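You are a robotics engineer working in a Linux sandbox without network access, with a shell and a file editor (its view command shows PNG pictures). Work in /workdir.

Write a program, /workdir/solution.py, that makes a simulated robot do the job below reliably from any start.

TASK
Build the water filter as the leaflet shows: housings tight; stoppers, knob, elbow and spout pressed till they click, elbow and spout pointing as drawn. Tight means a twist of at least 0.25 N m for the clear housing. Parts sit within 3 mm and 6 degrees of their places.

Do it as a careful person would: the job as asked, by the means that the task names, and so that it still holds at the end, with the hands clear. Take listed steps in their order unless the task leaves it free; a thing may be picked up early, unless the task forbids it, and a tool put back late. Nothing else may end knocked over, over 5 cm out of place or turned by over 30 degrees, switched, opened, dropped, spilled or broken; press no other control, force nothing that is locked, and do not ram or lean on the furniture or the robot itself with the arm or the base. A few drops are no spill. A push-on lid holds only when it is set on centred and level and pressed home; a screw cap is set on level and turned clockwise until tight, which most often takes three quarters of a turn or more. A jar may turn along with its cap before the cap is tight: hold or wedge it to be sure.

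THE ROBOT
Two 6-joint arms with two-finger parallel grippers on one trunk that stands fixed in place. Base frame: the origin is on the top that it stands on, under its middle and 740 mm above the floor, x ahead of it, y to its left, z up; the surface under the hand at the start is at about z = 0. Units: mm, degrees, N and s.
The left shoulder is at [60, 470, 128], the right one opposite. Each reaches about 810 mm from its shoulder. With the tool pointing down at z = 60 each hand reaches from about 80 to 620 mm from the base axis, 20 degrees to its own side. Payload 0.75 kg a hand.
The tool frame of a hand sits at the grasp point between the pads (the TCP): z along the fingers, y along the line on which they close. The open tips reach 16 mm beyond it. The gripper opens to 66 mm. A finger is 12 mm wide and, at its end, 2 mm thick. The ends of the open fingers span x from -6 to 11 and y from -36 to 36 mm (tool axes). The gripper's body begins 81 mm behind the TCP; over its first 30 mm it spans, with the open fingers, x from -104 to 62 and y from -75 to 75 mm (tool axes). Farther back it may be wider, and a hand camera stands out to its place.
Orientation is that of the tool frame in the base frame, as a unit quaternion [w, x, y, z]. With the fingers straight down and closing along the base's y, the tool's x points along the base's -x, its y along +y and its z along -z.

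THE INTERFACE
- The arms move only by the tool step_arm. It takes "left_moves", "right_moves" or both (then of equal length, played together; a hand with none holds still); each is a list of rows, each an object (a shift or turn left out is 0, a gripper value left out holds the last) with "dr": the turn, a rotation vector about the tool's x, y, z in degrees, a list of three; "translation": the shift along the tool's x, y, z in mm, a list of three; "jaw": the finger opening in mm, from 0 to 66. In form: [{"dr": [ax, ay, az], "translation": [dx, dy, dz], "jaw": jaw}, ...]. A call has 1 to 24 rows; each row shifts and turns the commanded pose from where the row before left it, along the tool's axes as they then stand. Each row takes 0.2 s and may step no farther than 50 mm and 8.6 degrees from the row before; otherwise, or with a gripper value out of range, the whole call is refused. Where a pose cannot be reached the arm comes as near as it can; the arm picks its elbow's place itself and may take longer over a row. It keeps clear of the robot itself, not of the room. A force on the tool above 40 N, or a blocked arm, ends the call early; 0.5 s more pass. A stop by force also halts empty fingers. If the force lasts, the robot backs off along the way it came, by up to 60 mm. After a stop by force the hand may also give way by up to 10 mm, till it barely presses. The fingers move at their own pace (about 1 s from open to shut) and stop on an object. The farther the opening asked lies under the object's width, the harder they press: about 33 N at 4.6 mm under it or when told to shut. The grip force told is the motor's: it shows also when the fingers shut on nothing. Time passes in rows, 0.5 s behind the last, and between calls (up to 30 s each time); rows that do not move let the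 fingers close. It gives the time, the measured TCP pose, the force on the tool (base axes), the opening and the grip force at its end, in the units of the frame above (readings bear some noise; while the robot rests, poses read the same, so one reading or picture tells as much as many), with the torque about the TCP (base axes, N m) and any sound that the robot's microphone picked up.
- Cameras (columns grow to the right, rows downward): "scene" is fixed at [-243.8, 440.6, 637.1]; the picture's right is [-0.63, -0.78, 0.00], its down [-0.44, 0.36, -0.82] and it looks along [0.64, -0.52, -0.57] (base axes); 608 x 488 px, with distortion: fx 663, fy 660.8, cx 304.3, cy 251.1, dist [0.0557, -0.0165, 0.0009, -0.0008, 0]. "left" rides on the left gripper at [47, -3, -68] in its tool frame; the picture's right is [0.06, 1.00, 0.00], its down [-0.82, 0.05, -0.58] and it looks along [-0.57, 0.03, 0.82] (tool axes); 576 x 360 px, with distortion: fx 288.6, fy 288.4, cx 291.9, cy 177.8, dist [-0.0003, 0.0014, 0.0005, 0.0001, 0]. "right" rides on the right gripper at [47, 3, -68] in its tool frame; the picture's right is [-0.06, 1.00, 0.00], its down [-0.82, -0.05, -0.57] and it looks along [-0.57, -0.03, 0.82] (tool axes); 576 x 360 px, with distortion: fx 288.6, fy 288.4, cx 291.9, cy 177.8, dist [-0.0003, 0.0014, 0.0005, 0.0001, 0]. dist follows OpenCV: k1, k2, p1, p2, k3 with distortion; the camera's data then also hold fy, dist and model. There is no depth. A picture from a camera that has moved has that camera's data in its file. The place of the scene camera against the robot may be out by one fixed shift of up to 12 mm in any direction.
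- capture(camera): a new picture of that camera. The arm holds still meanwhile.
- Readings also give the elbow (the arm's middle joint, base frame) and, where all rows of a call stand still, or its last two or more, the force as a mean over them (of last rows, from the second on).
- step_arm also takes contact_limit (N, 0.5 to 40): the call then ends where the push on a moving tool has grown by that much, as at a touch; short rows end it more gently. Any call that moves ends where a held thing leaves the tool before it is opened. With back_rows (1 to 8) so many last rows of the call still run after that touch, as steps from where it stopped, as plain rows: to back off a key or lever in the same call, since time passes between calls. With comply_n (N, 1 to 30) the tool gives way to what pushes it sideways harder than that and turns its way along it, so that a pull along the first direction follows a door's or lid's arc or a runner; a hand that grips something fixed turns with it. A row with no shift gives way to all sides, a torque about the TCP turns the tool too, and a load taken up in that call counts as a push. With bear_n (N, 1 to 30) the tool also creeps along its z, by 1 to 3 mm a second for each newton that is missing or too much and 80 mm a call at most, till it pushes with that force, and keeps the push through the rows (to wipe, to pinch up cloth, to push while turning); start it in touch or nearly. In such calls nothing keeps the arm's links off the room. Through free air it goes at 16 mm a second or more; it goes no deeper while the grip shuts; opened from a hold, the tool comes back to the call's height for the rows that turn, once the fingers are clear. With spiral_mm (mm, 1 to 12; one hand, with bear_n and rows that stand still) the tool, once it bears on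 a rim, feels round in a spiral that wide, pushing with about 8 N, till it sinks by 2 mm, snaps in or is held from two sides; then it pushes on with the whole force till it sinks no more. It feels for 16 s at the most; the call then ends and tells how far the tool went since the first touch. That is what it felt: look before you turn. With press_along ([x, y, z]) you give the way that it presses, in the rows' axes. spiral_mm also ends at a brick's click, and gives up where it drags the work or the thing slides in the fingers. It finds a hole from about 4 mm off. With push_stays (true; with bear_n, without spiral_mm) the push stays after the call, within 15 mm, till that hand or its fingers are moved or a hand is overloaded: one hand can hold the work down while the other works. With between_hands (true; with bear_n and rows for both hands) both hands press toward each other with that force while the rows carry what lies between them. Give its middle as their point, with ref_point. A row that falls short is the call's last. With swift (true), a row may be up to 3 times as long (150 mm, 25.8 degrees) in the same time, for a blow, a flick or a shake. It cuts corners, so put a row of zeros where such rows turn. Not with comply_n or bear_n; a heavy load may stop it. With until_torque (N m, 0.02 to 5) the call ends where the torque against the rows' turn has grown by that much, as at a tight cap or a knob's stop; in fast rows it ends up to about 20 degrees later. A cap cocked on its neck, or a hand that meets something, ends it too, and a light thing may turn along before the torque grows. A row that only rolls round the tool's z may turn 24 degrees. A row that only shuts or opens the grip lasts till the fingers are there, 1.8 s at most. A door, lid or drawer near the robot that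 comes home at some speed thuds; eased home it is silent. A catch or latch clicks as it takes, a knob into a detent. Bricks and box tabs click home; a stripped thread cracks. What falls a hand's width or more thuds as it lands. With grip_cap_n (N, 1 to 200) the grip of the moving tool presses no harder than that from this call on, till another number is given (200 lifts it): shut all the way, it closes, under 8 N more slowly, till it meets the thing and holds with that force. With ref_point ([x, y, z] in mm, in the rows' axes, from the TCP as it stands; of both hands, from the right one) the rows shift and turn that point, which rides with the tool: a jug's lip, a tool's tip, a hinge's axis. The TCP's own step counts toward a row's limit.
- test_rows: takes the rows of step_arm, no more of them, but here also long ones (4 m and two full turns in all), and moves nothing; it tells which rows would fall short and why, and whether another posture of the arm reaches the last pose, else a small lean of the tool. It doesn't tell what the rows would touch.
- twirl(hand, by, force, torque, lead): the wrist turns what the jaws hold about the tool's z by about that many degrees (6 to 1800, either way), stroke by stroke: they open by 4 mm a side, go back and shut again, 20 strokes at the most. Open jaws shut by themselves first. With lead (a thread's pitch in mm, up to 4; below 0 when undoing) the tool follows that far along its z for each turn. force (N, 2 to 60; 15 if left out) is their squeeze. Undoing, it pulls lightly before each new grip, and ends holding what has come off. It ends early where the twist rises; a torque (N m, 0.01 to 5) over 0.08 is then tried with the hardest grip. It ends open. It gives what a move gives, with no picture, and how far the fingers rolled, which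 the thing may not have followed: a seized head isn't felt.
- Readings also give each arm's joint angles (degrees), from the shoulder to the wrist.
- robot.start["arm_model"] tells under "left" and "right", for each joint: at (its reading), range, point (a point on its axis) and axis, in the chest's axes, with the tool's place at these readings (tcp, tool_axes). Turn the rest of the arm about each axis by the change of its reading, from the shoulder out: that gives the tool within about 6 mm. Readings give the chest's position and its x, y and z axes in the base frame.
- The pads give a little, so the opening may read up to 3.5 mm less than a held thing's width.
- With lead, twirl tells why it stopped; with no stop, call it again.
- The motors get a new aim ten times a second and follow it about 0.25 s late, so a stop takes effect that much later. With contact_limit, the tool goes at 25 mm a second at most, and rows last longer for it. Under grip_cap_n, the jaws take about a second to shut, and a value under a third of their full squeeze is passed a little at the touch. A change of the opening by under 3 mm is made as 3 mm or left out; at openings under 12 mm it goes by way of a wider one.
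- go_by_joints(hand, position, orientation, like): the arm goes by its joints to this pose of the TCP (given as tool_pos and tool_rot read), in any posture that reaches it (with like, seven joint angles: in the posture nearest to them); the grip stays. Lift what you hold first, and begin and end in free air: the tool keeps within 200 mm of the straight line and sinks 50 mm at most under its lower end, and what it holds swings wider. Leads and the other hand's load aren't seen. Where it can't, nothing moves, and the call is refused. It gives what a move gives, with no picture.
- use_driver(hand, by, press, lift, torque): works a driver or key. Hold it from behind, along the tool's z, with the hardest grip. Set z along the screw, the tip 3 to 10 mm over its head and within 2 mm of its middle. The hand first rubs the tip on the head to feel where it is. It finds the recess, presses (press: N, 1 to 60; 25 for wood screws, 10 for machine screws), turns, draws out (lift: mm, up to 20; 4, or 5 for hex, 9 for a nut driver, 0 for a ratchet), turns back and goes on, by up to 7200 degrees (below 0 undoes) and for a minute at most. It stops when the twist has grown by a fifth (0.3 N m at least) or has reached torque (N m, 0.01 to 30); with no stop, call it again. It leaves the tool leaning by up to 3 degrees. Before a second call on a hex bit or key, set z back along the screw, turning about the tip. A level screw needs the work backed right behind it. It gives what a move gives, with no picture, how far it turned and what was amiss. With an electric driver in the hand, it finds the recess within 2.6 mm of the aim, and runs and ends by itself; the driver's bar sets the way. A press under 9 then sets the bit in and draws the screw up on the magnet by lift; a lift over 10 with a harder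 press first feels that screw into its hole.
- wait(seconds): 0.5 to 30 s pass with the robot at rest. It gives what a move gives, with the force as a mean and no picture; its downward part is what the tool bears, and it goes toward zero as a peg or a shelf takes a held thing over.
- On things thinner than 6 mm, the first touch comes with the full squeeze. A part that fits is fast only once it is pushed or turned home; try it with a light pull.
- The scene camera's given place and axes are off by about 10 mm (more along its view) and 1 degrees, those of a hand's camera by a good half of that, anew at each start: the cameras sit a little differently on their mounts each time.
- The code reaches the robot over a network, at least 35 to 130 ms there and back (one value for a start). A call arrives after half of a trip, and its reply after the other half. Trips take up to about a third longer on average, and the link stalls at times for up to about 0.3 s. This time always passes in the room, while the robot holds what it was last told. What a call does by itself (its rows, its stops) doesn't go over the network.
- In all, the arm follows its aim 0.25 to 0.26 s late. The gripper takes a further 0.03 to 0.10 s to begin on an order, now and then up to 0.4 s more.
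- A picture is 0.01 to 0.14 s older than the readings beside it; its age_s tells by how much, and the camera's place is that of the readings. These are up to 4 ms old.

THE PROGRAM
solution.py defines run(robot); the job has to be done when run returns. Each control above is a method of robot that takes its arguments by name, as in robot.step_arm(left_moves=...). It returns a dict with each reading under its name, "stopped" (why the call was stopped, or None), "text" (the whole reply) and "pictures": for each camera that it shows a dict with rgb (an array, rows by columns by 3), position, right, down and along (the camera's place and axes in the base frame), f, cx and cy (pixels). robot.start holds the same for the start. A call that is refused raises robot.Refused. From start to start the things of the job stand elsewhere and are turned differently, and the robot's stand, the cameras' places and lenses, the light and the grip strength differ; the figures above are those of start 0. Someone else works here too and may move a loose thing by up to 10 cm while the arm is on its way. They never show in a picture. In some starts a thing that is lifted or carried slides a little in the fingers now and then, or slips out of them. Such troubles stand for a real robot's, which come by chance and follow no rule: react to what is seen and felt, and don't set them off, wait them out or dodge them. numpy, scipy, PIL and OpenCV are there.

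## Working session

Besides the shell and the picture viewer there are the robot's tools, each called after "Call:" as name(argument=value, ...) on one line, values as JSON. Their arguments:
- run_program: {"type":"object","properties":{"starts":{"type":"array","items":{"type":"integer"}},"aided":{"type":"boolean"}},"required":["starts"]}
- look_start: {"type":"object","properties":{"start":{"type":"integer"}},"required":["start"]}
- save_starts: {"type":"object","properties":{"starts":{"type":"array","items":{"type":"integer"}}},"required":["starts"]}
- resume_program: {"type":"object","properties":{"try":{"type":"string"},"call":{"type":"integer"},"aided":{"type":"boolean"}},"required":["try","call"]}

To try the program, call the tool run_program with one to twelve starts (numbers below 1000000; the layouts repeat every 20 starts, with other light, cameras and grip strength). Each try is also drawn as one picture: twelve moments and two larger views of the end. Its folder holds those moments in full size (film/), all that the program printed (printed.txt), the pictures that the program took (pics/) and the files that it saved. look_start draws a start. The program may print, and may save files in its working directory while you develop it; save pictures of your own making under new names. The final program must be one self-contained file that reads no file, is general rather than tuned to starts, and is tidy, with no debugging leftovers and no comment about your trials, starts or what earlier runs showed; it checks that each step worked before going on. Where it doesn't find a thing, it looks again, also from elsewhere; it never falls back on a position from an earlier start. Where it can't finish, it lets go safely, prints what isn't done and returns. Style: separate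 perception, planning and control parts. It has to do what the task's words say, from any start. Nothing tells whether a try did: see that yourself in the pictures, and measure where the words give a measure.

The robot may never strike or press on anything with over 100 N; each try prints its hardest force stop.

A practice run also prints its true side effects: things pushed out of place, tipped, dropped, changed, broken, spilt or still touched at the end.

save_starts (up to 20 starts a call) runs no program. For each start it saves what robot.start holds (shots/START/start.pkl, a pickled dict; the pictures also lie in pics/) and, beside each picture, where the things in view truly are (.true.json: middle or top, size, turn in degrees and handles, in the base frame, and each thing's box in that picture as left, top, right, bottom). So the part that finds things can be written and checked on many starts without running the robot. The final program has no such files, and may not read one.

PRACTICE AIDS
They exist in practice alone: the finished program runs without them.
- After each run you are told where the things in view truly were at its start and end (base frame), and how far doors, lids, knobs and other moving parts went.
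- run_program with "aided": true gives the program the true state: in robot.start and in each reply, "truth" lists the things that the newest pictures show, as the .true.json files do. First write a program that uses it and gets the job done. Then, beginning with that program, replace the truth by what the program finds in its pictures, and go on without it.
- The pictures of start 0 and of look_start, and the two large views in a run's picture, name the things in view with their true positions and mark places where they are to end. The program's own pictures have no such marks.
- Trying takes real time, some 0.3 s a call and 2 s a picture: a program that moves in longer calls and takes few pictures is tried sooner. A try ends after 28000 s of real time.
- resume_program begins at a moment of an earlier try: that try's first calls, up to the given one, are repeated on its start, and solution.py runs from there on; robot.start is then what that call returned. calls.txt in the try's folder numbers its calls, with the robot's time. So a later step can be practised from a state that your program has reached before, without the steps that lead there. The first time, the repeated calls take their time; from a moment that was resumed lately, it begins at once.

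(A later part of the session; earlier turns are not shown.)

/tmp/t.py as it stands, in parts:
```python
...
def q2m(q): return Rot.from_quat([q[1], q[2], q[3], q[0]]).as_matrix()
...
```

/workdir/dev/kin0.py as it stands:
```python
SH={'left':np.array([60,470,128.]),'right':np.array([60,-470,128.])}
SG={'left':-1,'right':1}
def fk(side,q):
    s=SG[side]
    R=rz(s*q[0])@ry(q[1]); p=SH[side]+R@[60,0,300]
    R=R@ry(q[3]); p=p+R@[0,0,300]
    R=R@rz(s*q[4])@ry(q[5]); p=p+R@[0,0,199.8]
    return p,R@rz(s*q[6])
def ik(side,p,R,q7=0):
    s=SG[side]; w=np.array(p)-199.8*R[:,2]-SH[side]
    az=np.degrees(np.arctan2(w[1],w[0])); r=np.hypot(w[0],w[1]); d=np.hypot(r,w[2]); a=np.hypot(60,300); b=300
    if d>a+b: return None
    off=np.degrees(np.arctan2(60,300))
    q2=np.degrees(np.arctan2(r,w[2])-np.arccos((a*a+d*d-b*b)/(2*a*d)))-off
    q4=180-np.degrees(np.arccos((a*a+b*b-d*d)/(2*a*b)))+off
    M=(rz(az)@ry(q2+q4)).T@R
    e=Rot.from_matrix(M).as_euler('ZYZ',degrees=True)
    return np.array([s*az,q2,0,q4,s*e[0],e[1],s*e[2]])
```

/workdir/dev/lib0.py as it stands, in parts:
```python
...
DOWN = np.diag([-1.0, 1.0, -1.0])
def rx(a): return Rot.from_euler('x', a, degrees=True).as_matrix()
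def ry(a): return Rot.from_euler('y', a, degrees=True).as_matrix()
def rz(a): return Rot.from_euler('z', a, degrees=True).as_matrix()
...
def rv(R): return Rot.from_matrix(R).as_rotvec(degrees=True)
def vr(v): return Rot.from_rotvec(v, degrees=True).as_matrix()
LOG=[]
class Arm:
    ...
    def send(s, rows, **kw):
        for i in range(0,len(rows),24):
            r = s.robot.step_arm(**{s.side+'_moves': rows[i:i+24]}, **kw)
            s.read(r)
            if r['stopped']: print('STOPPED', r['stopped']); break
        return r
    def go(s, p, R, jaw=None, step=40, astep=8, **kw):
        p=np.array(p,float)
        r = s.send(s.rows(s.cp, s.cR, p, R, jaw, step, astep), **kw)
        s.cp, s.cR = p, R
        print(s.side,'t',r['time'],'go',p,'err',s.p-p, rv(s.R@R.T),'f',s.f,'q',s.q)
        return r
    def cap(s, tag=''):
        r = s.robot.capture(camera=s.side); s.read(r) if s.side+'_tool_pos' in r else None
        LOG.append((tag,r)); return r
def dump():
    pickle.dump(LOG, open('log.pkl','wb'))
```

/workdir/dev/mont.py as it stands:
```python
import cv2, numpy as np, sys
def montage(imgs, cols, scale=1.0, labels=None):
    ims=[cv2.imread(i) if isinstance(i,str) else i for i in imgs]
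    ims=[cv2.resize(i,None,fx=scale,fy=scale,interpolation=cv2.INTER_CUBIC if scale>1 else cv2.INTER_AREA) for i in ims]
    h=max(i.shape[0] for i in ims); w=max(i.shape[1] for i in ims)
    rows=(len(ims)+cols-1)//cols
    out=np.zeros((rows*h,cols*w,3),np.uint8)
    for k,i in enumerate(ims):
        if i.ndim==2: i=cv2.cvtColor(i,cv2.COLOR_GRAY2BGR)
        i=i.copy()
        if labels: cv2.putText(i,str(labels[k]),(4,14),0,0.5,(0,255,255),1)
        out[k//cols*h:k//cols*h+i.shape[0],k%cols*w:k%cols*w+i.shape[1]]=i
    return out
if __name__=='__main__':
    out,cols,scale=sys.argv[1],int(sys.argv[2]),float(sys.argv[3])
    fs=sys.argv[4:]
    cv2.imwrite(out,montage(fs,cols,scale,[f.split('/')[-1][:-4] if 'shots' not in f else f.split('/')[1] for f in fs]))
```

View /workdir/view/a.jpg

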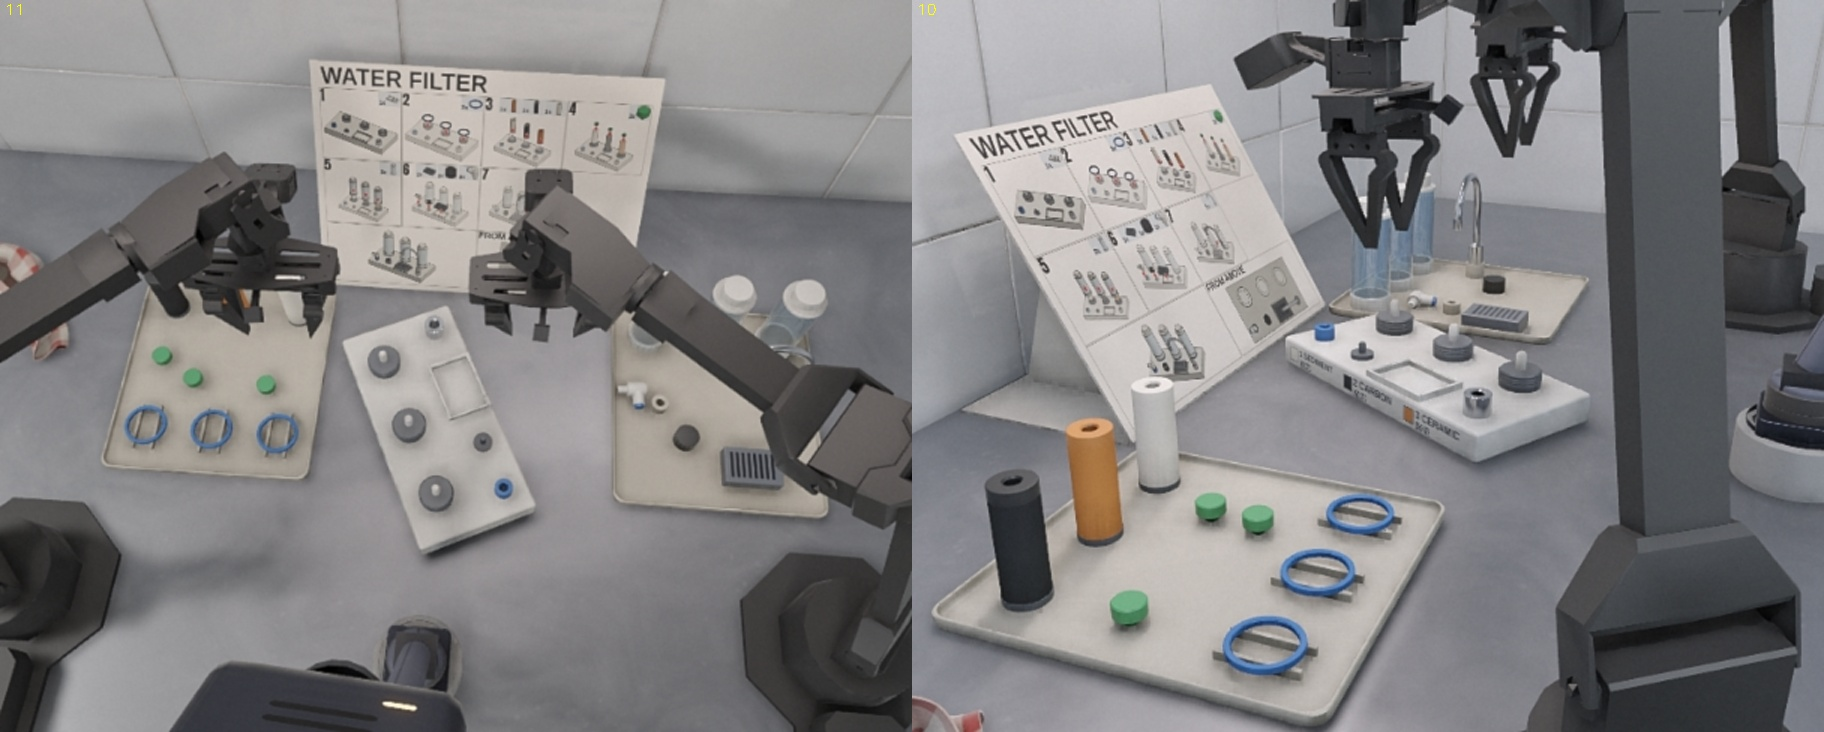

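```bash
cd /workdir && cat >> dev/kin0.py <<'E'
def ray(pic,uv):
    K=np.array([[pic['f'],0,pic['cx']],[0,pic['fy'],pic['cy']],[0,0,1]])
    n=cv2.undistortPoints(np.array(uv,float).reshape(-1,1,2),K,np.array(pic['dist'],float)).reshape(-1,2)
    M=np.array([pic['right'],pic['down'],pic['along']])
    return np.c_[n,np.ones(len(n))]@M
def hit(pic,uv,z):
    d=ray(pic,uv); return np.array(pic['position'])+d*((z-pic['position'][2])/d[:,2:3])
E
cat dev/lib0.py dev/kin0.py > /tmp/t.py; cat >> /tmp/t.py <<'E'
d=pickle.load(open(f'shots/0/start.pkl','rb'))['pictures']
print(hit(d['right'],[(255,170)],0),hit(d['left'],[(272,218)],0),hit(d['scene'],[(352,192)],0))
d=pickle.load(open(f'shots/11/start.pkl','rb'))['pictures']
print(hit(d['scene'],[(330/1.5,285/1.5)],0))
for z in (200,230,260): print(hit(d['scene'],[(310/1.5,60/1.5),(665/1.5,80/1.5)],z))
E
python3 /tmp/t.py
```

```text
[[ 531.54 -311.52    0.  ]] [[541.77  65.51   0.  ]] [[ 578.79 -346.95    0.  ]]
[[493.83 168.14   0.  ]]
[[ 709.14  197.91  200.  ]
 [ 714.75 -258.03  200.  ]]
[[ 679.64  188.45  230.  ]
 [ 685.04 -250.92  230.  ]]
[[ 650.14  178.99  260.  ]
 [ 655.34 -243.81  260.  ]]
```

```bash
cd /workdir && cat dev/lib0.py dev/kin0.py > solution.py; cat >> solution.py <<'E'
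def lookat(t, dist, yaw, tilt):
    R = rz(yaw)@ry(-tilt)@DOWN
    d = R@np.array([-0.40,0,0.92])
    return np.array(t)-dist*d-R@[47,0,-68], R
def run(robot):
    L, Rr = Arm(robot,'left'), Arm(robot,'right')
    Rr.go([330,-400,300],DOWN)
    for s,y in ((230,30),(230,-70),(130,-70),(130,30),(50,-20)):
        p,R=lookat([535+.57*s,y,.82*s],150,-20,40); print(ik('left',p,R))
        if ik('left',p,R) is not None: L.go(p,R); L.cap('leaf')
    L.go([330,200,250],rz(-30)@DOWN)
    for t,d,tilt in (([316,190,10],150,0),([316,190,10],130,45),([390,200,10],130,45),([493,190,60],170,45)):
        p,R=lookat(t,d,-30,tilt); print(ik('left',p,R))
        L.go(p,R); L.cap('part')
    L.go([330,300,250],rz(-30)@DOWN)
    for s,y in ((230,-280),(230,-180),(130,-180),(50,-230)):
        p,R=lookat([535+.57*s,y,.82*s],150,10,40); print(ik('right',p,R))
        if ik('right',p,R) is not None: Rr.go(p,R); Rr.cap('leaf')
    Rr.go([350,-250,250],rz(30)@DOWN)
    for t,d,yaw,tilt in (([365,-134,40],250,30,0),([365,-134,40],220,30,35),([365,-220,40],150,50,20),([370,-365,10],140,20,20),([440,-470,80],240,0,45)):
        p,R=lookat(t,d,yaw,tilt); print(ik('right',p,R))
        Rr.go(p,R); Rr.cap('part')
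    dump()
E
```

```text
(no output)
```

Call:
run_program(starts=[0], aided=true)

```text
start 0: the program ran to its end; ended at 30 s after 34 calls; force stops 0; side effects: none; picture: runs/004_start0/film.png
truly, at the start (base frame, mm): filter base middle [365.0, -134.0, 33.0], turned 110.0 degrees; seal ring middle [316.0, 274.0, 14.0], turned -90.0 degrees; sediment cartridge middle [493.0, 106.0, 49.0], turned -90.0 degrees; seal ring middle [316.0, 190.0, 14.0], turned -90.0 degrees; carbon cartridge middle [493.0, 274.0, 49.0], turned -90.0 degrees; seal ring middle [316.0, 106.0, 14.0], turned -90.0 degrees; ceramic cartridge middle [493.0, 190.0, 49.0], turned -90.0 degrees; drip catcher middle [354.0, -493.0, 14.0], turned -111.0 degrees; green stopper middle [413.0, 274.0, 13.0], turned -90.0 degrees; clear housing middle [496.0, -366.0, 72.0], turned -90.0 degrees; green stopper middle [379.0, 174.0, 13.0], turned -43.0 degrees; clear housing middle [496.0, -450.0, 72.0], turned -90.0 degrees; green stopper middle [402.0, 233.0, 13.0], turned 163.0 degrees; clear housing middle [496.0, -534.0, 72.0], turned -90.0 degrees; inlet elbow middle [384.0, -361.0, 12.0], turned 178.0 degrees; valve knob middle [313.0, -375.0, 13.0], turned -90.0 degrees
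truly, at the end (base frame, mm): filter base middle [365.0, -134.0, 33.0], turned 110.0 degrees; seal ring middle [316.0, 274.0, 14.0], turned -90.0 degrees; sediment cartridge middle [493.0, 106.0, 49.0], turned -90.0 degrees; seal ring middle [316.0, 190.0, 14.0], turned -90.0 degrees; carbon cartridge middle [493.0, 274.0, 49.0], turned -90.0 degrees; seal ring middle [316.0, 106.0, 14.0], turned -90.0 degrees; ceramic cartridge middle [493.0, 190.0, 49.0], turned -90.0 degrees; drip catcher middle [354.0, -493.0, 14.0], turned -111.0 degrees; green stopper middle [413.0, 274.0, 13.0], turned -90.0 degrees; clear housing middle [496.0, -366.0, 72.0], turned -90.0 degrees; green stopper middle [379.0, 174.0, 13.0], turned -43.0 degrees; clear housing middle [496.0, -450.0, 72.0], turned -90.0 degrees; green stopper middle [402.0, 233.0, 13.0], turned 163.0 degrees; clear housing middle [496.0, -534.0, 72.0], turned -90.0 degrees; inlet elbow middle [384.0, -361.0, 12.0], turned 178.0 degrees; valve knob middle [313.0, -375.0, 13.0], turned -90.0 degrees
  -4.     0.   148.  -102.1   22.1  128. ]
[  46.03    2.11    0.    141.45 -122.99   13.47  135.21]
left t 11.7 go [355.34 220.01  42.95] err [-2.24  0.69  1.55] [-0.55  0.25  0.26] f [-4.   4.6  1.4] q [  46.1    1.6    0.   141.8 -123.5   13.3  136.2]
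[ 35.01  -0.54   0.   127.31 -23.12   9.05  26.41]
left t 13.2 go [426.01 228.68 107.66] err [-3.31  0.12 -7.86] [ 0.51  0.82 -0.37] f [ 0.3  1.1 -5.2] q [ 35.2   0.2   0.  127.7 -22.9   8.9  26. ]
left t 15.0 go [330. 300. 250.] err [-0.7  0.7 -1.4] [-0.42 -0.24 -0.13] f [-7.5  3.  -5.4] q [31.9 -8.   0.  95.2  0.3 92.5  1.8]
[20.39 18.91  0.   72.13 -8.74 49.76 13.66]
right t 17.2 go [ 611.98 -289.54  233.87] err [-2.58 -2.16 -0.97] [ 0.21  0.86 -0.38] f [-10.2  -4.3  -3. ] q [20.2 18.8  0.  72.3 -8.3 50.5 13.7]
[ 31.25  29.23   0.    55.72 -15.93  58.04  25.18]
right t 18.4 go [ 611.98 -189.54  233.87] err [-2.78  1.24 -1.07] [0.2  0.35 0.1 ] f [-13.2  -7.5  -4.9] q [ 31.4  29.    0.   56.2 -15.6  58.   25.2]
[ 35.01  20.57   0.    85.46 -25.28  39.52  39.69]
right t 19.6 go [ 554.98 -189.54  151.87] err [  1.22   1.64 -10.37] [-0.52  1.27 -0.5 ] f [12.7  9.2 -1.2] q [ 35.1  22.2   0.   84.4 -24.9  40.4  39.7]
[ 32.81  14.47   0.   108.7  -38.17  23.78  53.59]
right t 20.8 go [ 509.38 -239.54   86.27] err [ 0.22  0.54 -7.57] [-0.27  0.92 -0.42] f [ 8.7  6.4 -3.2] q [ 32.9  15.7   0.  108.1 -37.6  24.3  53.5]
right t 22.6 go [ 350. -250.  250.] err [ 1.9 -1.2 -5.6] [-0.67  0.29 -0.45] f [ 0.8  0.5 -4.4] q [37.   1.6  0.  85.  -0.3 94.1  7.5]
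[50.07  8.56  0.   84.11 -0.   87.34 20.07]
right t 23.7 go [ 319.1 -160.5  202. ] err [-2.6 -2.9  0.1] [-0.52 -0.26  0.02] f [-6.1 -6.8 -3.5] q [50.3  8.1  0.  84.7 -0.5 87.5 20.3]
[ 63.8  -14.04   0.   132.59 -32.97  35.89  56.46]
right t 25.4 go [ 269.15 -189.34  126.58] err [ 2.25  0.34 -2.28] [-0.39  0.35 -0.55] f [ 4.2  7.5 -0.4] q [ 63.6 -13.1   0.  131.9 -32.8  36.4  56.6]
[ 35.55  -5.9    0.   124.47   7.29  42.24 -19.03]
right t 26.8 go [ 341.76 -247.7   101.33] err [-1.36 -1.8   0.97] [-0.15 -0.68  0.16] f [-5.6 -3.5 -1.2] q [ 35.7  -6.5   0.  125.    6.5  41.8 -18.7]
[ 18.16 -12.95   0.   140.3    1.16  32.66  -2.7 ]
right t 28.2 go [ 342.51 -375.     64.06] err [ 0.89  2.6  -0.56] [0.03 0.35 0.02] f [ 7.6  2.8 -1.5] q [ 18.6 -12.3   0.  139.7   1.2  32.9  -2.4]
[  0.   -51.18   0.   154.31   0.    31.88   0.  ]
right t 29.6 go [ 297.31 -470.    153.4 ] err [1.79 1.5  0.5 ] [ 0.42 -0.54  0.18] f [4.9 0.2 2.1] q [  0.  -50.9   0.  154.3   0.8  31.1  -0.5]
```

```bash
cd /workdir && ls runs/004_start0/pics/*.png | tr '\n' ' '; cat > /tmp/v.py <<'E'
import sys,pickle,cv2
sys.path.insert(0,'dev')
from mont import montage
L=pickle.load(open('runs/004_start0/log.pkl','rb'))
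for tag,o in (('leaf','a'),('part','b')):
    ims=[list(r['pictures'].values())[0]['rgb'][::-1,::-1,::-1].copy() for t,r in L if t==tag]
    cv2.imwrite(f'view/{o}.jpg',montage(ims,3,1.15),[1,95])
E
python3 /tmp/v.py
```

```text
runs/004_start0/pics/000_left.png runs/004_start0/pics/000_right.png runs/004_start0/pics/000_scene.png runs/004_start0/pics/003_left.png runs/004_start0/pics/006_left.png runs/004_start0/pics/009_left.png runs/004_start0/pics/012_left.png runs/004_start0/pics/014_left.png runs/004_start0/pics/016_left.png runs/004_start0/pics/020_right.png runs/004_start0/pics/022_right.png runs/004_start0/pics/024_right.png runs/004_start0/pics/026_right.png runs/004_start0/pics/030_right.png runs/004_start0/pics/032_right.png runs/004_start0/pics/034_right.png runs/004_start0/pics/037_right.png runs/004_start0/pics/039_right.png 
```

View /workdir/view/a.jpg

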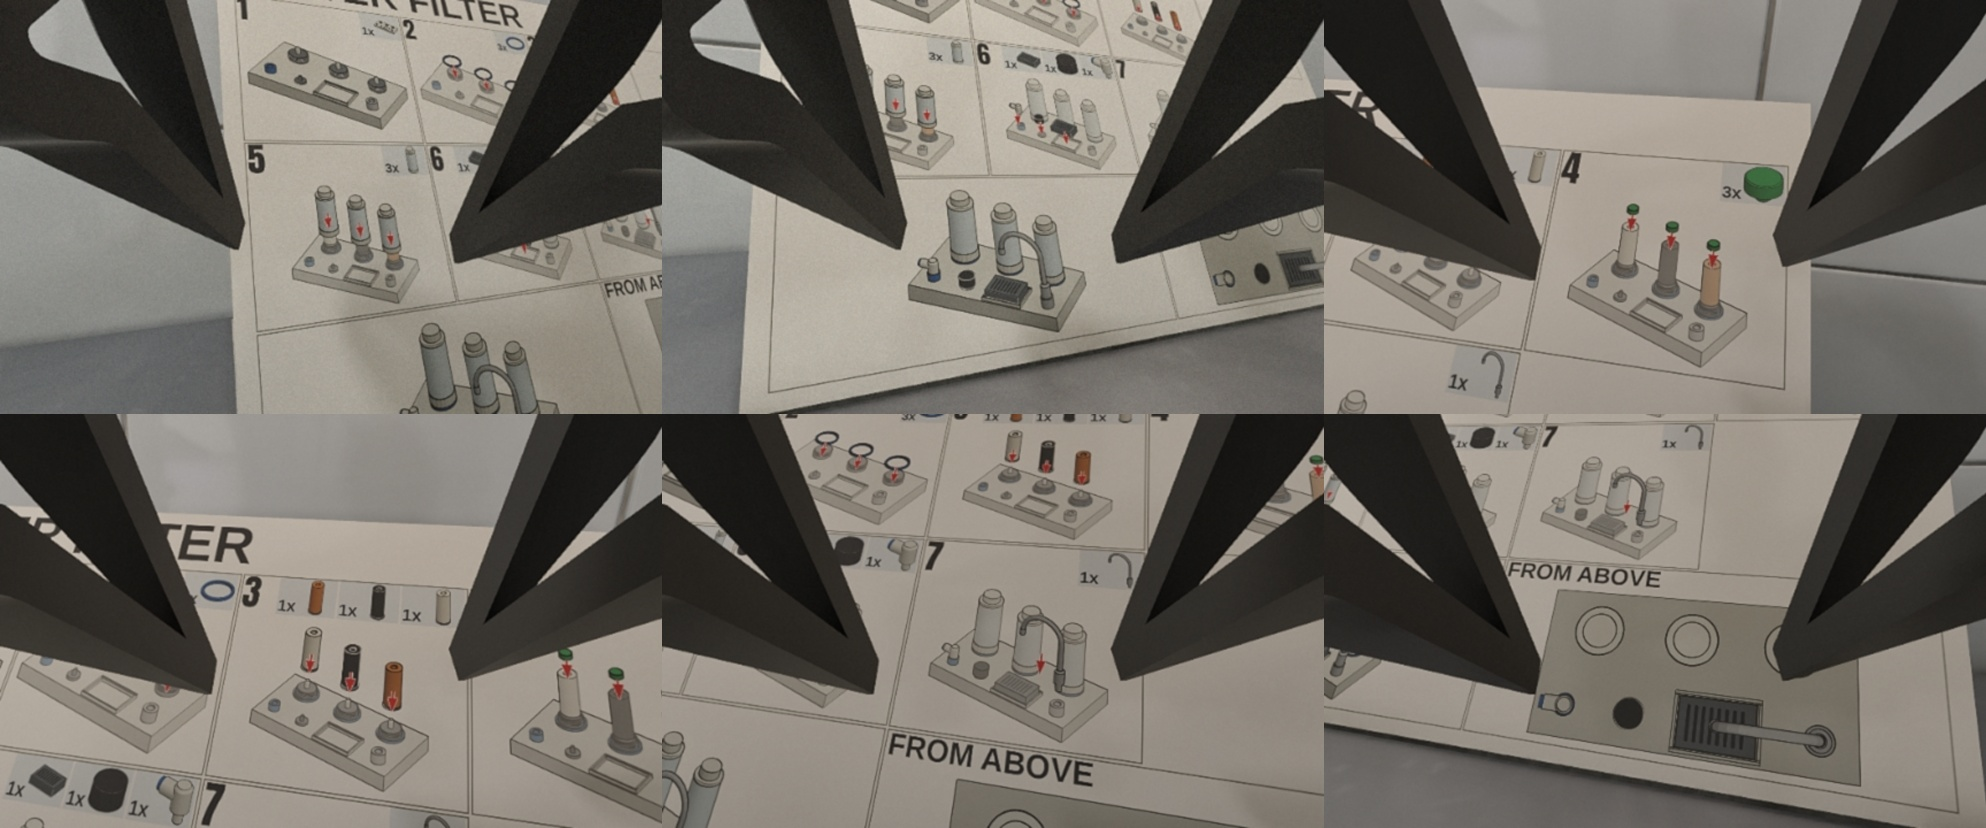

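View /workdir/view/b.jpg

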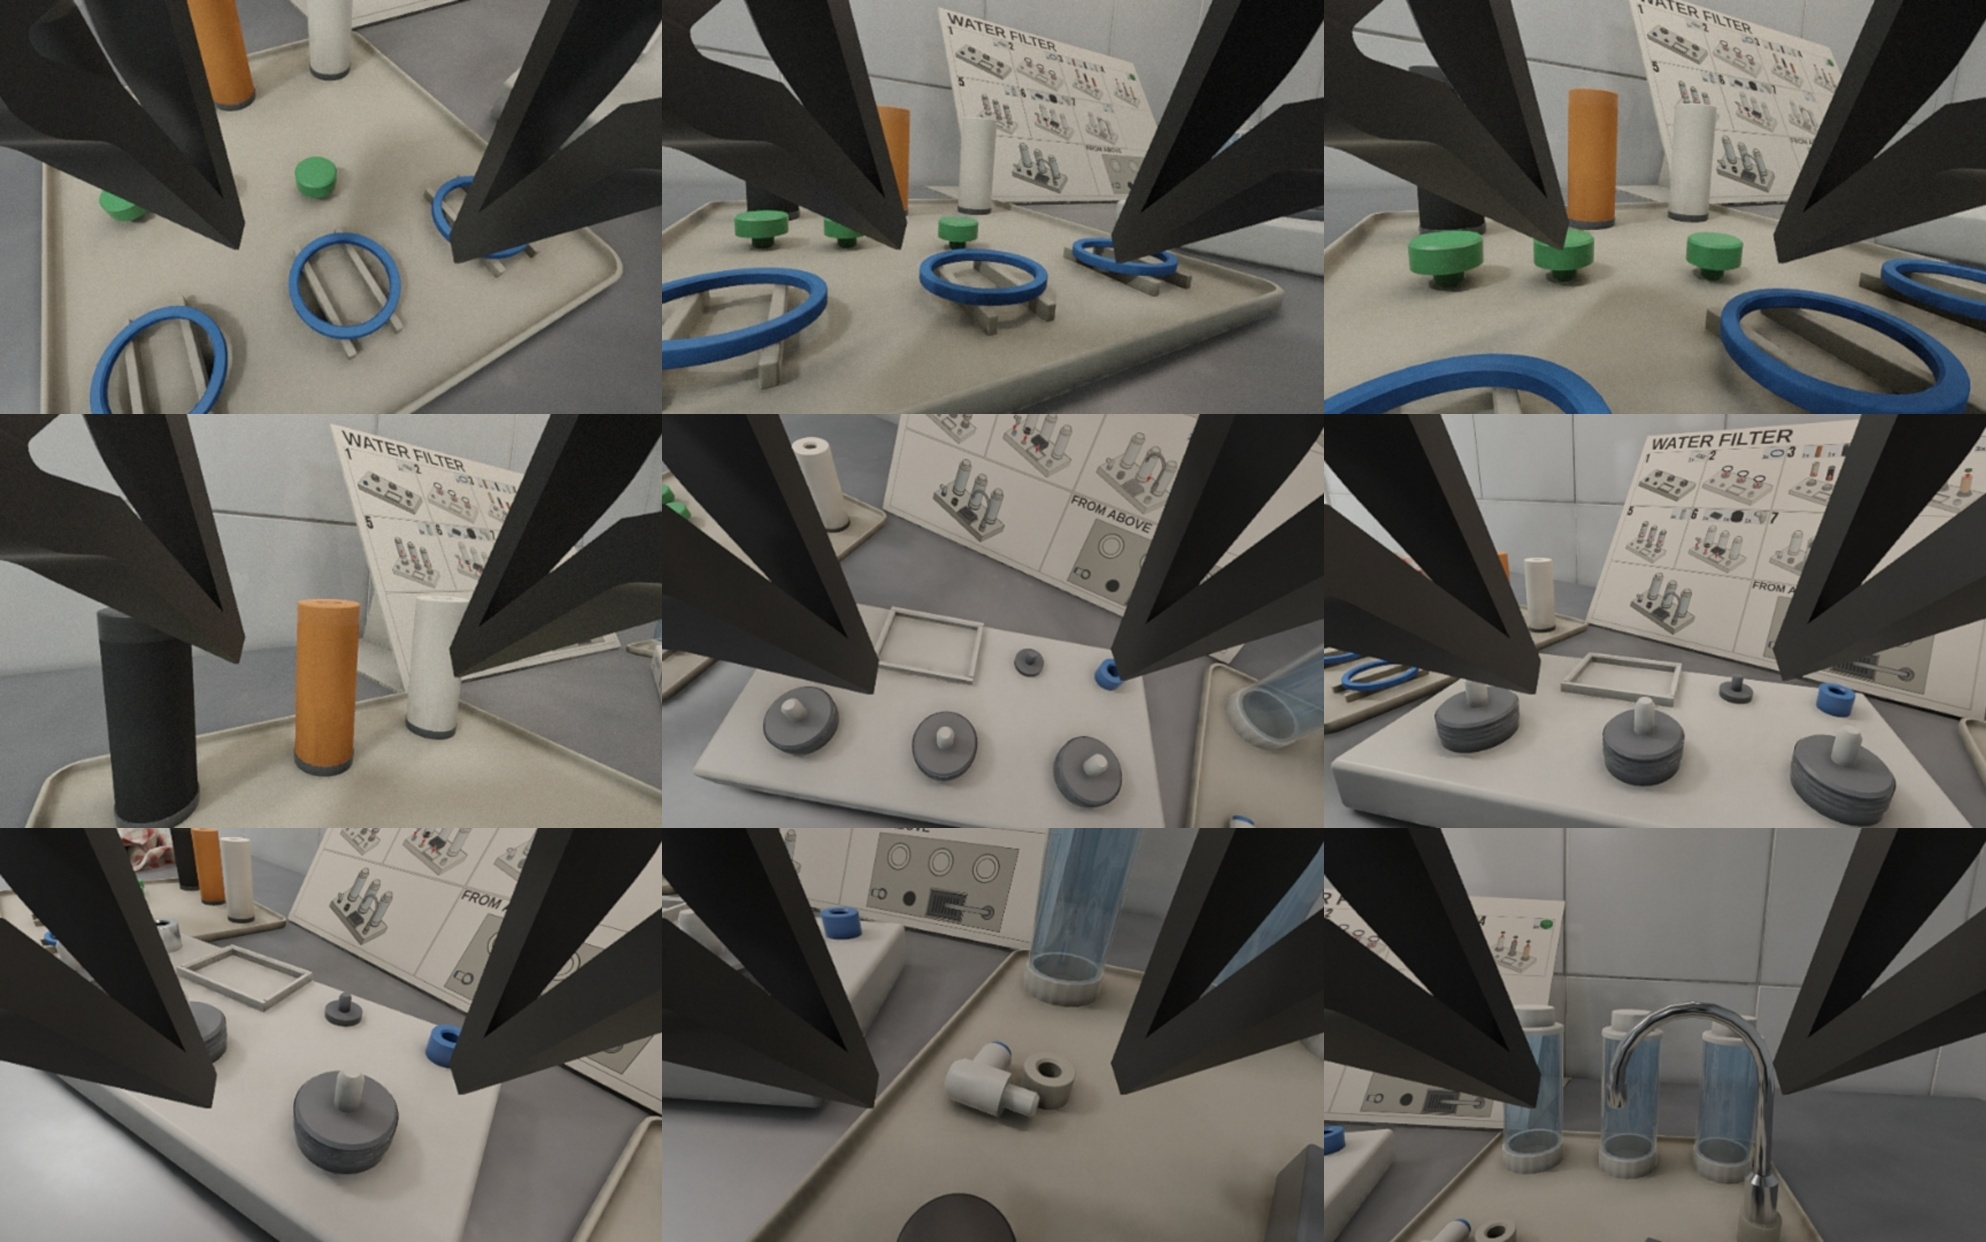

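```bash
cd /workdir
cat dev/lib0.py dev/kin0.py > solution.py; cat >> solution.py <<'E'
def lookat(t, dist, yaw, tilt, roll=0):
    R = rz(yaw)@ry(-tilt)@rx(roll)@DOWN
    d = R@np.array([-0.33,0,0.944])
    return np.array(t)-dist*d-R@[47,0,-68], R
def cap(a,tag):
    r=a.robot.capture(camera=a.side); LOG.append((tag,a.side,{k:v for k,v in a.last.items() if k not in('pictures',)},r['pictures'][a.side],r.get('truth')))
def run(robot):
    L, Rr = Arm(robot,'left'), Arm(robot,'right')
    rng=np.random.default_rng(0)
    L.go([300,400,250],DOWN)
    for A,sg,N in ((Rr,1,44),(L,-1,24)):
        n=0
        while n<N:
            t=np.array([293,7,35])+rz(26)@[rng.uniform(-70,70),rng.uniform(-20,20),0]
            p,R=lookat(t,rng.uniform(170,300),sg*(60+rng.uniform(-80,80)),rng.uniform(-25,35),rng.uniform(-20,20))
            if p[2]<105: continue
            ok=True
            for u in np.linspace(0,1,8):
                q=ik(A.side,A.cp+(p-A.cp)*u,A.cR@vr(rv(A.cR.T@R)*u))
                if q is None or q[3]<35 or q[5]>120 or q[5]<15 or q[1]>66 or abs(q[6])>160: ok=False
            if not ok or (p-R@[0,0,100])[0]<170: continue
            A.go(p,R); cap(A,'base'); n+=1
            if n%11==0:
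                for d in ([15,0,0],[-15,0,0],[0,0,15],[0,0,-15]):
                    A.go(p+d,rz(d[0]/2)@R); A.go(p,R); cap(A,'rep')
        A.go([293,7-sg*30,110],rz(sg*60)@DOWN)
        for j in (66,52,36,24,12,0):
            A.send([{'jaw':j}]); cap(A,'jaw'); print(j,A.w)
        A.go([293,7-sg*30,200],rz(sg*60)@DOWN,66)
        A.go([300,-sg*400,250],DOWN)
    dump()
    print('\n'*1500)
E
```

```text
(no output)
```

Call:
run_program(starts=[11], aided=true)

```text
start 11: the program ran to its end; ended at 233 s after 239 calls; force stops 0; side effects: none; picture: runs/005_start11/film.png
truly, at the start (base frame, mm): filter base middle [293.0, 7.0, 33.0], turned 26.0 degrees; seal ring middle [266.0, 374.0, 14.0], turned -90.0 degrees; sediment cartridge middle [443.0, 206.0, 49.0], turned -90.0 degrees; seal ring middle [266.0, 290.0, 14.0], turned -90.0 degrees; carbon cartridge middle [443.0, 374.0, 49.0], turned -90.0 degrees; seal ring middle [266.0, 206.0, 14.0], turned -90.0 degrees; ceramic cartridge middle [443.0, 290.0, 49.0], turned -90.0 degrees; drip catcher middle [263.0, -390.0, 14.0], turned -90.0 degrees; green stopper middle [363.0, 374.0, 13.0], turned -90.0 degrees; clear housing middle [446.0, -266.0, 72.0], turned -90.0 degrees; green stopper middle [334.0, 327.0, 13.0], turned 64.0 degrees; clear housing middle [446.0, -350.0, 72.0], turned -90.0 degrees; green stopper middle [331.0, 231.0, 13.0], turned -13.0 degrees; clear housing middle [446.0, -434.0, 72.0], turned -90.0 degrees; inlet elbow middle [353.0, -245.0, 12.0], turned 6.0 degrees; valve knob middle [298.0, -312.0, 13.0], turned 121.0 degrees
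truly, at the end (base frame, mm): filter base middle [293.0, 7.0, 33.0], turned 26.0 degrees; seal ring middle [266.0, 374.0, 14.0], turned -90.0 degrees; sediment cartridge middle [443.0, 206.0, 49.0], turned -90.0 degrees; seal ring middle [266.0, 290.0, 14.0], turned -90.0 degrees; carbon cartridge middle [443.0, 374.0, 49.0], turned -90.0 degrees; seal ring middle [266.0, 206.0, 14.0], turned -90.0 degrees; ceramic cartridge middle [443.0, 290.0, 49.0], turned -90.0 degrees; drip catcher middle [263.0, -390.0, 14.0], turned -90.0 degrees; green stopper middle [363.0, 374.0, 13.0], turned -90.0 degrees; clear housing middle [446.0, -266.0, 72.0], turned -90.0 degrees; green stopper middle [334.0, 327.0, 13.0], turned 64.0 degrees; clear housing middle [446.0, -350.0, 72.0], turned -90.0 degrees; green stopper middle [331.0, 231.0, 13.0], turned -13.0 degrees; clear housing middle [446.0, -434.0, 72.0], turned -90.0 degrees; inlet elbow middle [353.0, -245.0, 12.0], turned 6.0 degrees; valve knob middle [298.0, -312.0, 13.0], turned 121.0 degrees
1.51] err [-0.31  2.22  5.69] [-0.09 -0.48  0.18] f [ 1.  -0.5  4.8] q [ 45.9  13.5   0.   88.6  28.3  69.9 -79.7]
left t 217.1 go [312.01  80.08 176.51] err [-1.51  2.32 -2.91] [0.29 0.3  0.22] f [-4.3  4.5 -3.8] q [ 45.9  13.5   0.   87.4  28.2  71.7 -78.6]
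left t 218.4 go [303.02  22.16 170.03] err [-0.92  1.54  0.07] [-0.4  -0.04  0.09] f [-7.  11.3 -3.8] q [ 55.   31.7   0.   56.6  16.7  92.7 -61.8]
left t 220.9 go [292.15 166.28 194.94] err [ 2.05 -0.68 -0.94] [ 0.31  0.45 -0.  ] f [ 7.  -5.6  1.7] q [ 40.9  -8.4   0.  111.6  26.9  57.9 -22.7]
left t 222.8 go [293.  37. 110.] err [-0.8  2.3  2.7] [-0.21 -0.14  0.1 ] f [-5.6 10.5 -3.2] q [61.7 27.9  0.  72.3  0.  79.6  1.7]
66 66.0
52 51.9
36 36.1
24 24.0
12 12.1
0 0.0
left t 230.5 go [293.  37. 200.] err [ 0.7  1.1 -5.5] [0.88 0.15 0.25] f [-2.5  4.3 -3.9] q [61.7 28.5  0.  55.5 -0.2 96.8  1.7]
left t 233.1 go [300. 400. 250.] err [1.  0.5 1.2] [-0.46 -0.23  0.34] f [ 7.2 -1.6  2.9] q [ 15.8 -20.5   0.  106.5   0.4  93.8  16. ]
```

```bash
cd /workdir && cat > /tmp/v.py <<'E'
import sys,pickle,cv2
sys.path.insert(0,'dev')
from mont import montage
L=pickle.load(open('runs/005_start11/log.pkl','rb'))
print(len(L))
ix=[i for i,l in enumerate(L) if l[0]=='jaw'][:6]+[0,3,6]
cv2.imwrite(f'view/a.jpg',montage([L[i][3]['rgb'][:,:,::-1].copy() for i in ix],3,1.0,ix),[1,95])
E
python3 /tmp/v.py
```

```text
104
```

View /workdir/view/a.jpg

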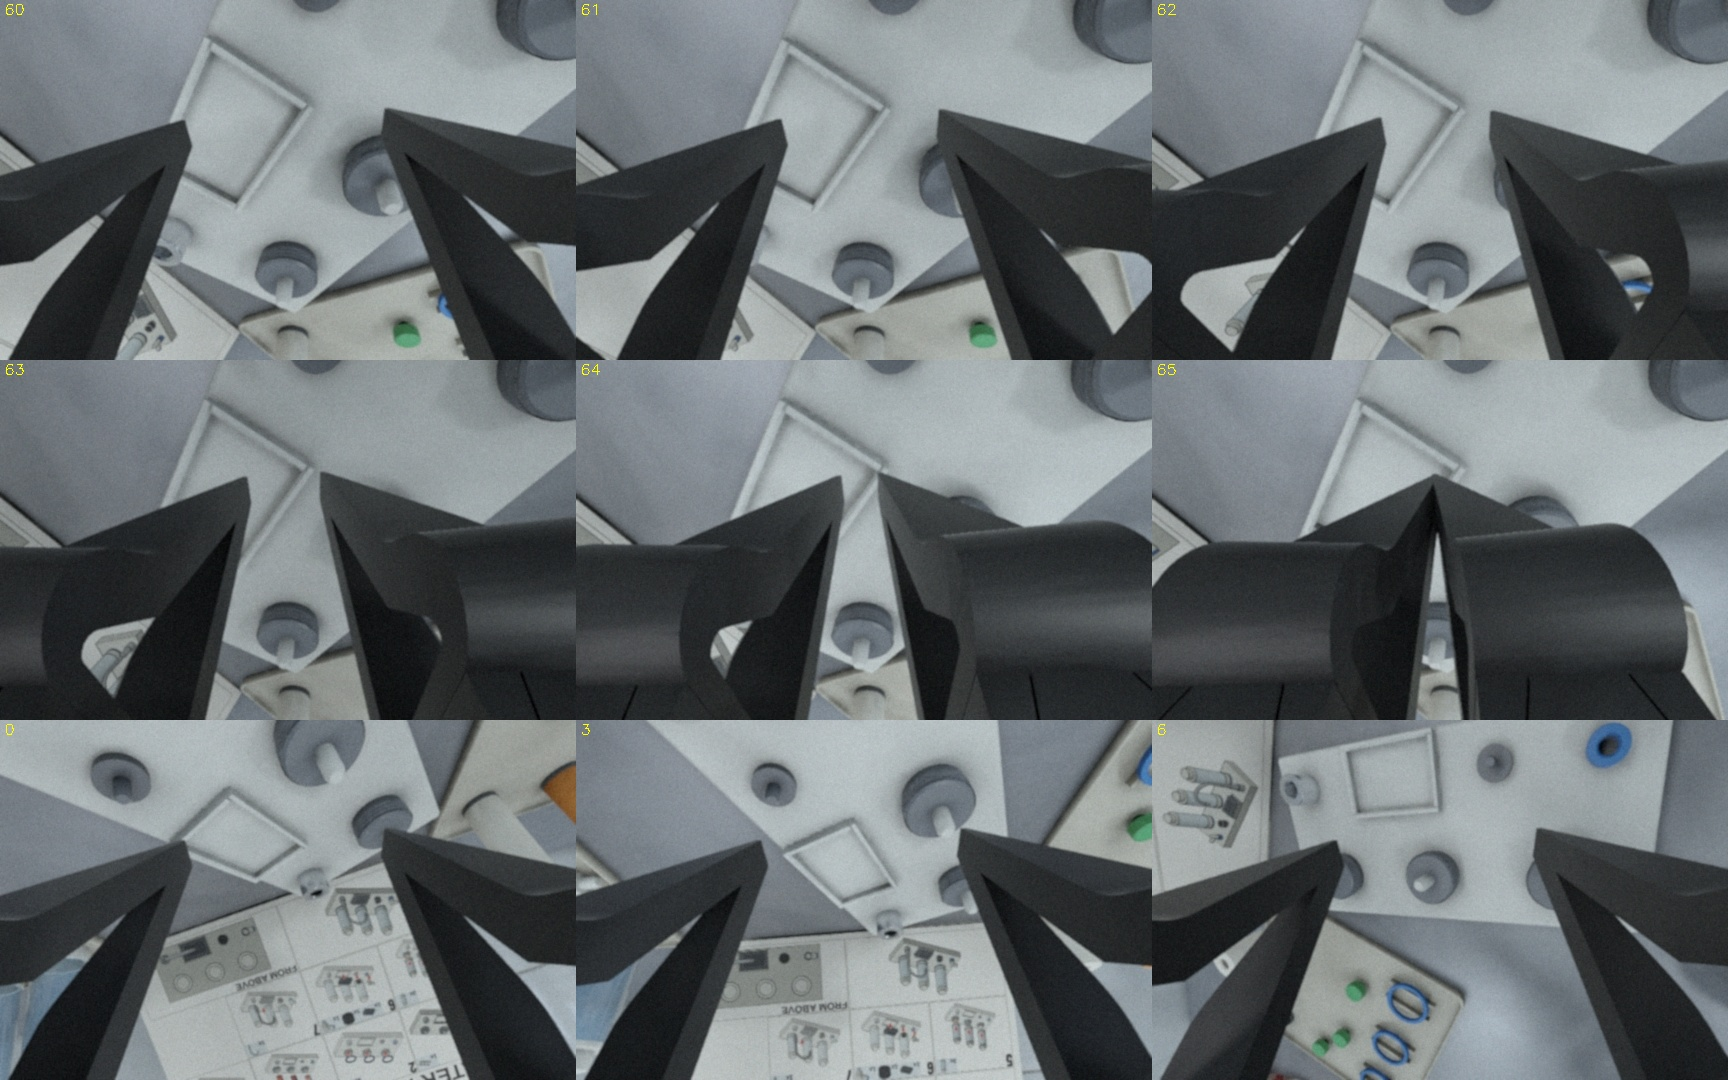

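```bash
cd /workdir && cat dev/lib0.py dev/kin0.py > /tmp/t.py; cat >> /tmp/t.py <<'E'
import sys
sys.path.insert(0,'dev')
from mont import montage
ims=[]
for s in range(0,10):
    d=pickle.load(open(f'shots/{s}/start.pkl','rb'))
    for side in ('left','right'):
        p=d['pictures'][side]; R=q2m(d[side+'_tool_rot'])
        M=np.array([p['right'],p['down'],p['along']])
        if s<3: print(s,side,R.T@(p['position']-d[side+'_tool_pos']), np.round((M@R).ravel(),4).tolist(),p['f'],p['fy'],p['cx'],p['cy'],p['dist'].tolist())
        ims.append(p['rgb'][80:200,130:450,::-1].copy())
cv2.imwrite('view/a.jpg',montage(ims,4,1.3),[1,95])
E
python3 /tmp/t.py
```

```text
0 left [ 47.54  -2.93 -68.47] [0.0598, 0.9982, -0.0016, -0.8173, 0.048, -0.5743, -0.5732, 0.0356, 0.8186] 288.6 288.4 291.9 177.8 [-0.0003, 0.0014, 0.0005, 0.0001, 0.0]
0 right [ 46.44   3.15 -68.58] [-0.0599, 0.9982, -0.0003, -0.8173, -0.0494, -0.5739, -0.573, -0.0342, 0.8189] 288.6 288.4 291.9 177.8 [-0.0003, 0.0014, 0.0005, 0.0001, 0.0]
1 left [ 47.44  -2.79 -68.67] [0.0606, 0.9981, -0.0013, -0.8168, 0.0488, -0.575, -0.5738, 0.0359, 0.8182] 288.6 288.4 291.9 177.8 [-0.0003, 0.0014, 0.0005, 0.0001, 0.0]
1 right [ 46.47   2.99 -68.77] [-0.0601, 0.9981, 0.0002, -0.8173, -0.0491, -0.5741, -0.573, -0.0348, 0.8188] 288.6 288.4 291.9 177.8 [-0.0003, 0.0014, 0.0005, 0.0001, 0.0]
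2 left [ 47.67  -3.02 -68.67] [0.0603, 0.9982, 0.0002, -0.8157, 0.0493, -0.5763, -0.5753, 0.0345, 0.8172] 288.6 288.4 291.9 177.8 [-0.0003, 0.0014, 0.0005, 0.0001, 0.0]
2 right [ 46.74   3.26 -68.77] [-0.0606, 0.9982, 0.0002, -0.8151, -0.0494, -0.5771, -0.5761, -0.0351, 0.8167] 288.6 288.4 291.9 177.8 [-0.0003, 0.0014, 0.0005, 0.0001, 0.0]
```

View /workdir/view/a.jpg

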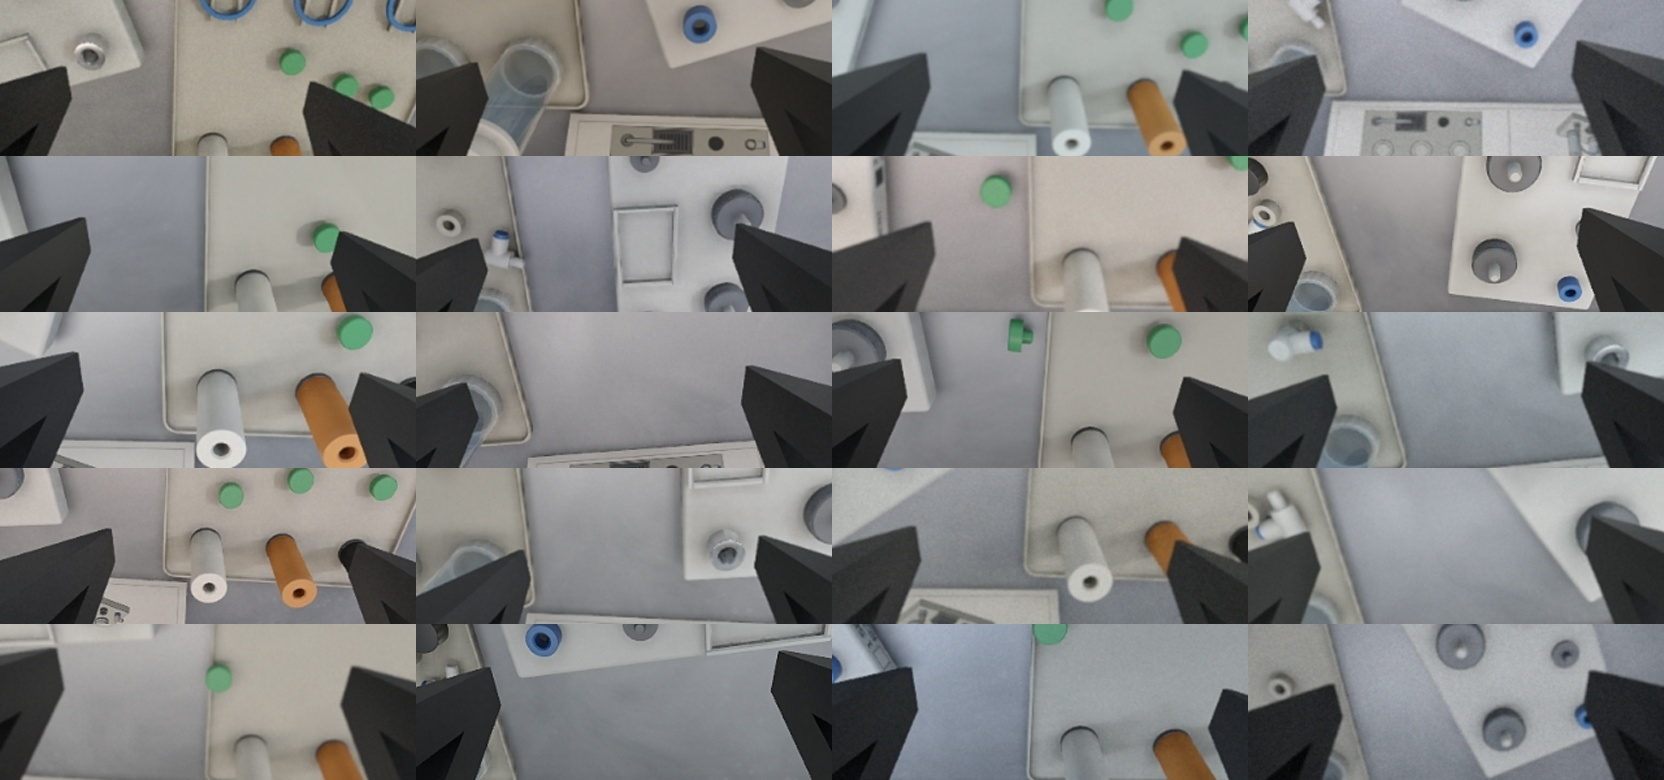

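```bash
cd /workdir && mkdir -p src && cat > src/a_geometry.py <<'E'
import cv2
import numpy as np
from scipy.spatial.transform import Rotation

# =============================================================================
# Geometry. A pose is a 4 x 4 matrix; lengths are in mm and angles in degrees.
# =============================================================================

UP = np.array([0.0, 0.0, 1.0])


def shift(x=0.0, y=0.0, z=0.0):
    pose = np.eye(4)
    pose[:3, 3] = x, y, z
    return pose


def turn(x=0.0, y=0.0, z=0.0):
    """The pose that turns by the rotation vector (x, y, z)."""
    pose = np.eye(4)
    pose[:3, :3] = cv2.Rodrigues(np.radians([x, y, z]))[0]
    return pose


def turn_of(pose):
    return Rotation.from_matrix(pose[:3, :3]).as_rotvec(degrees=True)


def from_vector(vector):
    """The pose for three shifts followed by three turns."""
    pose = turn(*vector[3:6])
    pose[:3, 3] = vector[:3]
    return pose


def to_vector(pose):
    return np.r_[pose[:3, 3], turn_of(pose)]


def inverse(pose):
    result = np.eye(4)
    result[:3, :3] = pose[:3, :3].T
    result[:3, 3] = -pose[:3, :3].T @ pose[:3, 3]
    return result


def apply(pose, points):
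    return np.asarray(points, float) @ pose[:3, :3].T + pose[:3, 3]


def length(vectors):
    return np.linalg.norm(vectors, axis=-1)


def unit(vectors):
    vectors = np.asarray(vectors, float)
    return vectors / np.maximum(length(vectors), 1e-12)[..., None]


def wrap(angle):
    return (angle + 180.0) % 360.0 - 180.0


def heading(vector):
    return float(np.degrees(np.arctan2(vector[1], vector[0])))


def angle_between(a, b):
    return float(np.degrees(np.arccos(np.clip(unit(a) @ unit(b), -1.0, 1.0))))


def blend(start, end, share):
    """The pose that lies this share of the straight way from start to end."""
    pose = start @ turn(*(share * turn_of(inverse(start) @ end)))
    pose[:3, 3] = start[:3, 3] + share * (end[:3, 3] - start[:3, 3])
    return pose


def from_axes(x, y, z, origin):
    pose = np.eye(4)
    u, _, vt = np.linalg.svd(np.column_stack([x, y, z]))
    pose[:3, :3] = u @ vt
    pose[:3, 3] = origin
    return pose
E
cat dev/lib0.py dev/kin0.py > /tmp/t.py; cat >> /tmp/t.py <<'E'
im=cv2.imread('shots/11/pics/000_scene.png')[195:375,220:370]
L=pickle.load(open('runs/004_start0/log.pkl','rb'))
im2=list(L[-5][1]['pictures'].values())[0]['rgb'][::-1,::-1,::-1][150:,:460]
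im3=[list(r['pictures'].values())[0]['rgb'][::-1,::-1,::-1].copy() for t,r in L if t=='leaf'][-1]
src=np.float32([[1557-1324,590-414],[1857-1324,612-414],[1860-1324,786-414],[1527-1324,732-414]])/1.15
H=cv2.getPerspectiveTransform(src,np.float32([[0,0],[900,0],[900,450],[0,450]])+30)
cv2.imwrite('view/a.jpg',cv2.warpPerspective(im3,H,(960,510),flags=cv2.INTER_CUBIC))
E
python3 /tmp/t.py
```

```text
(no output)
```

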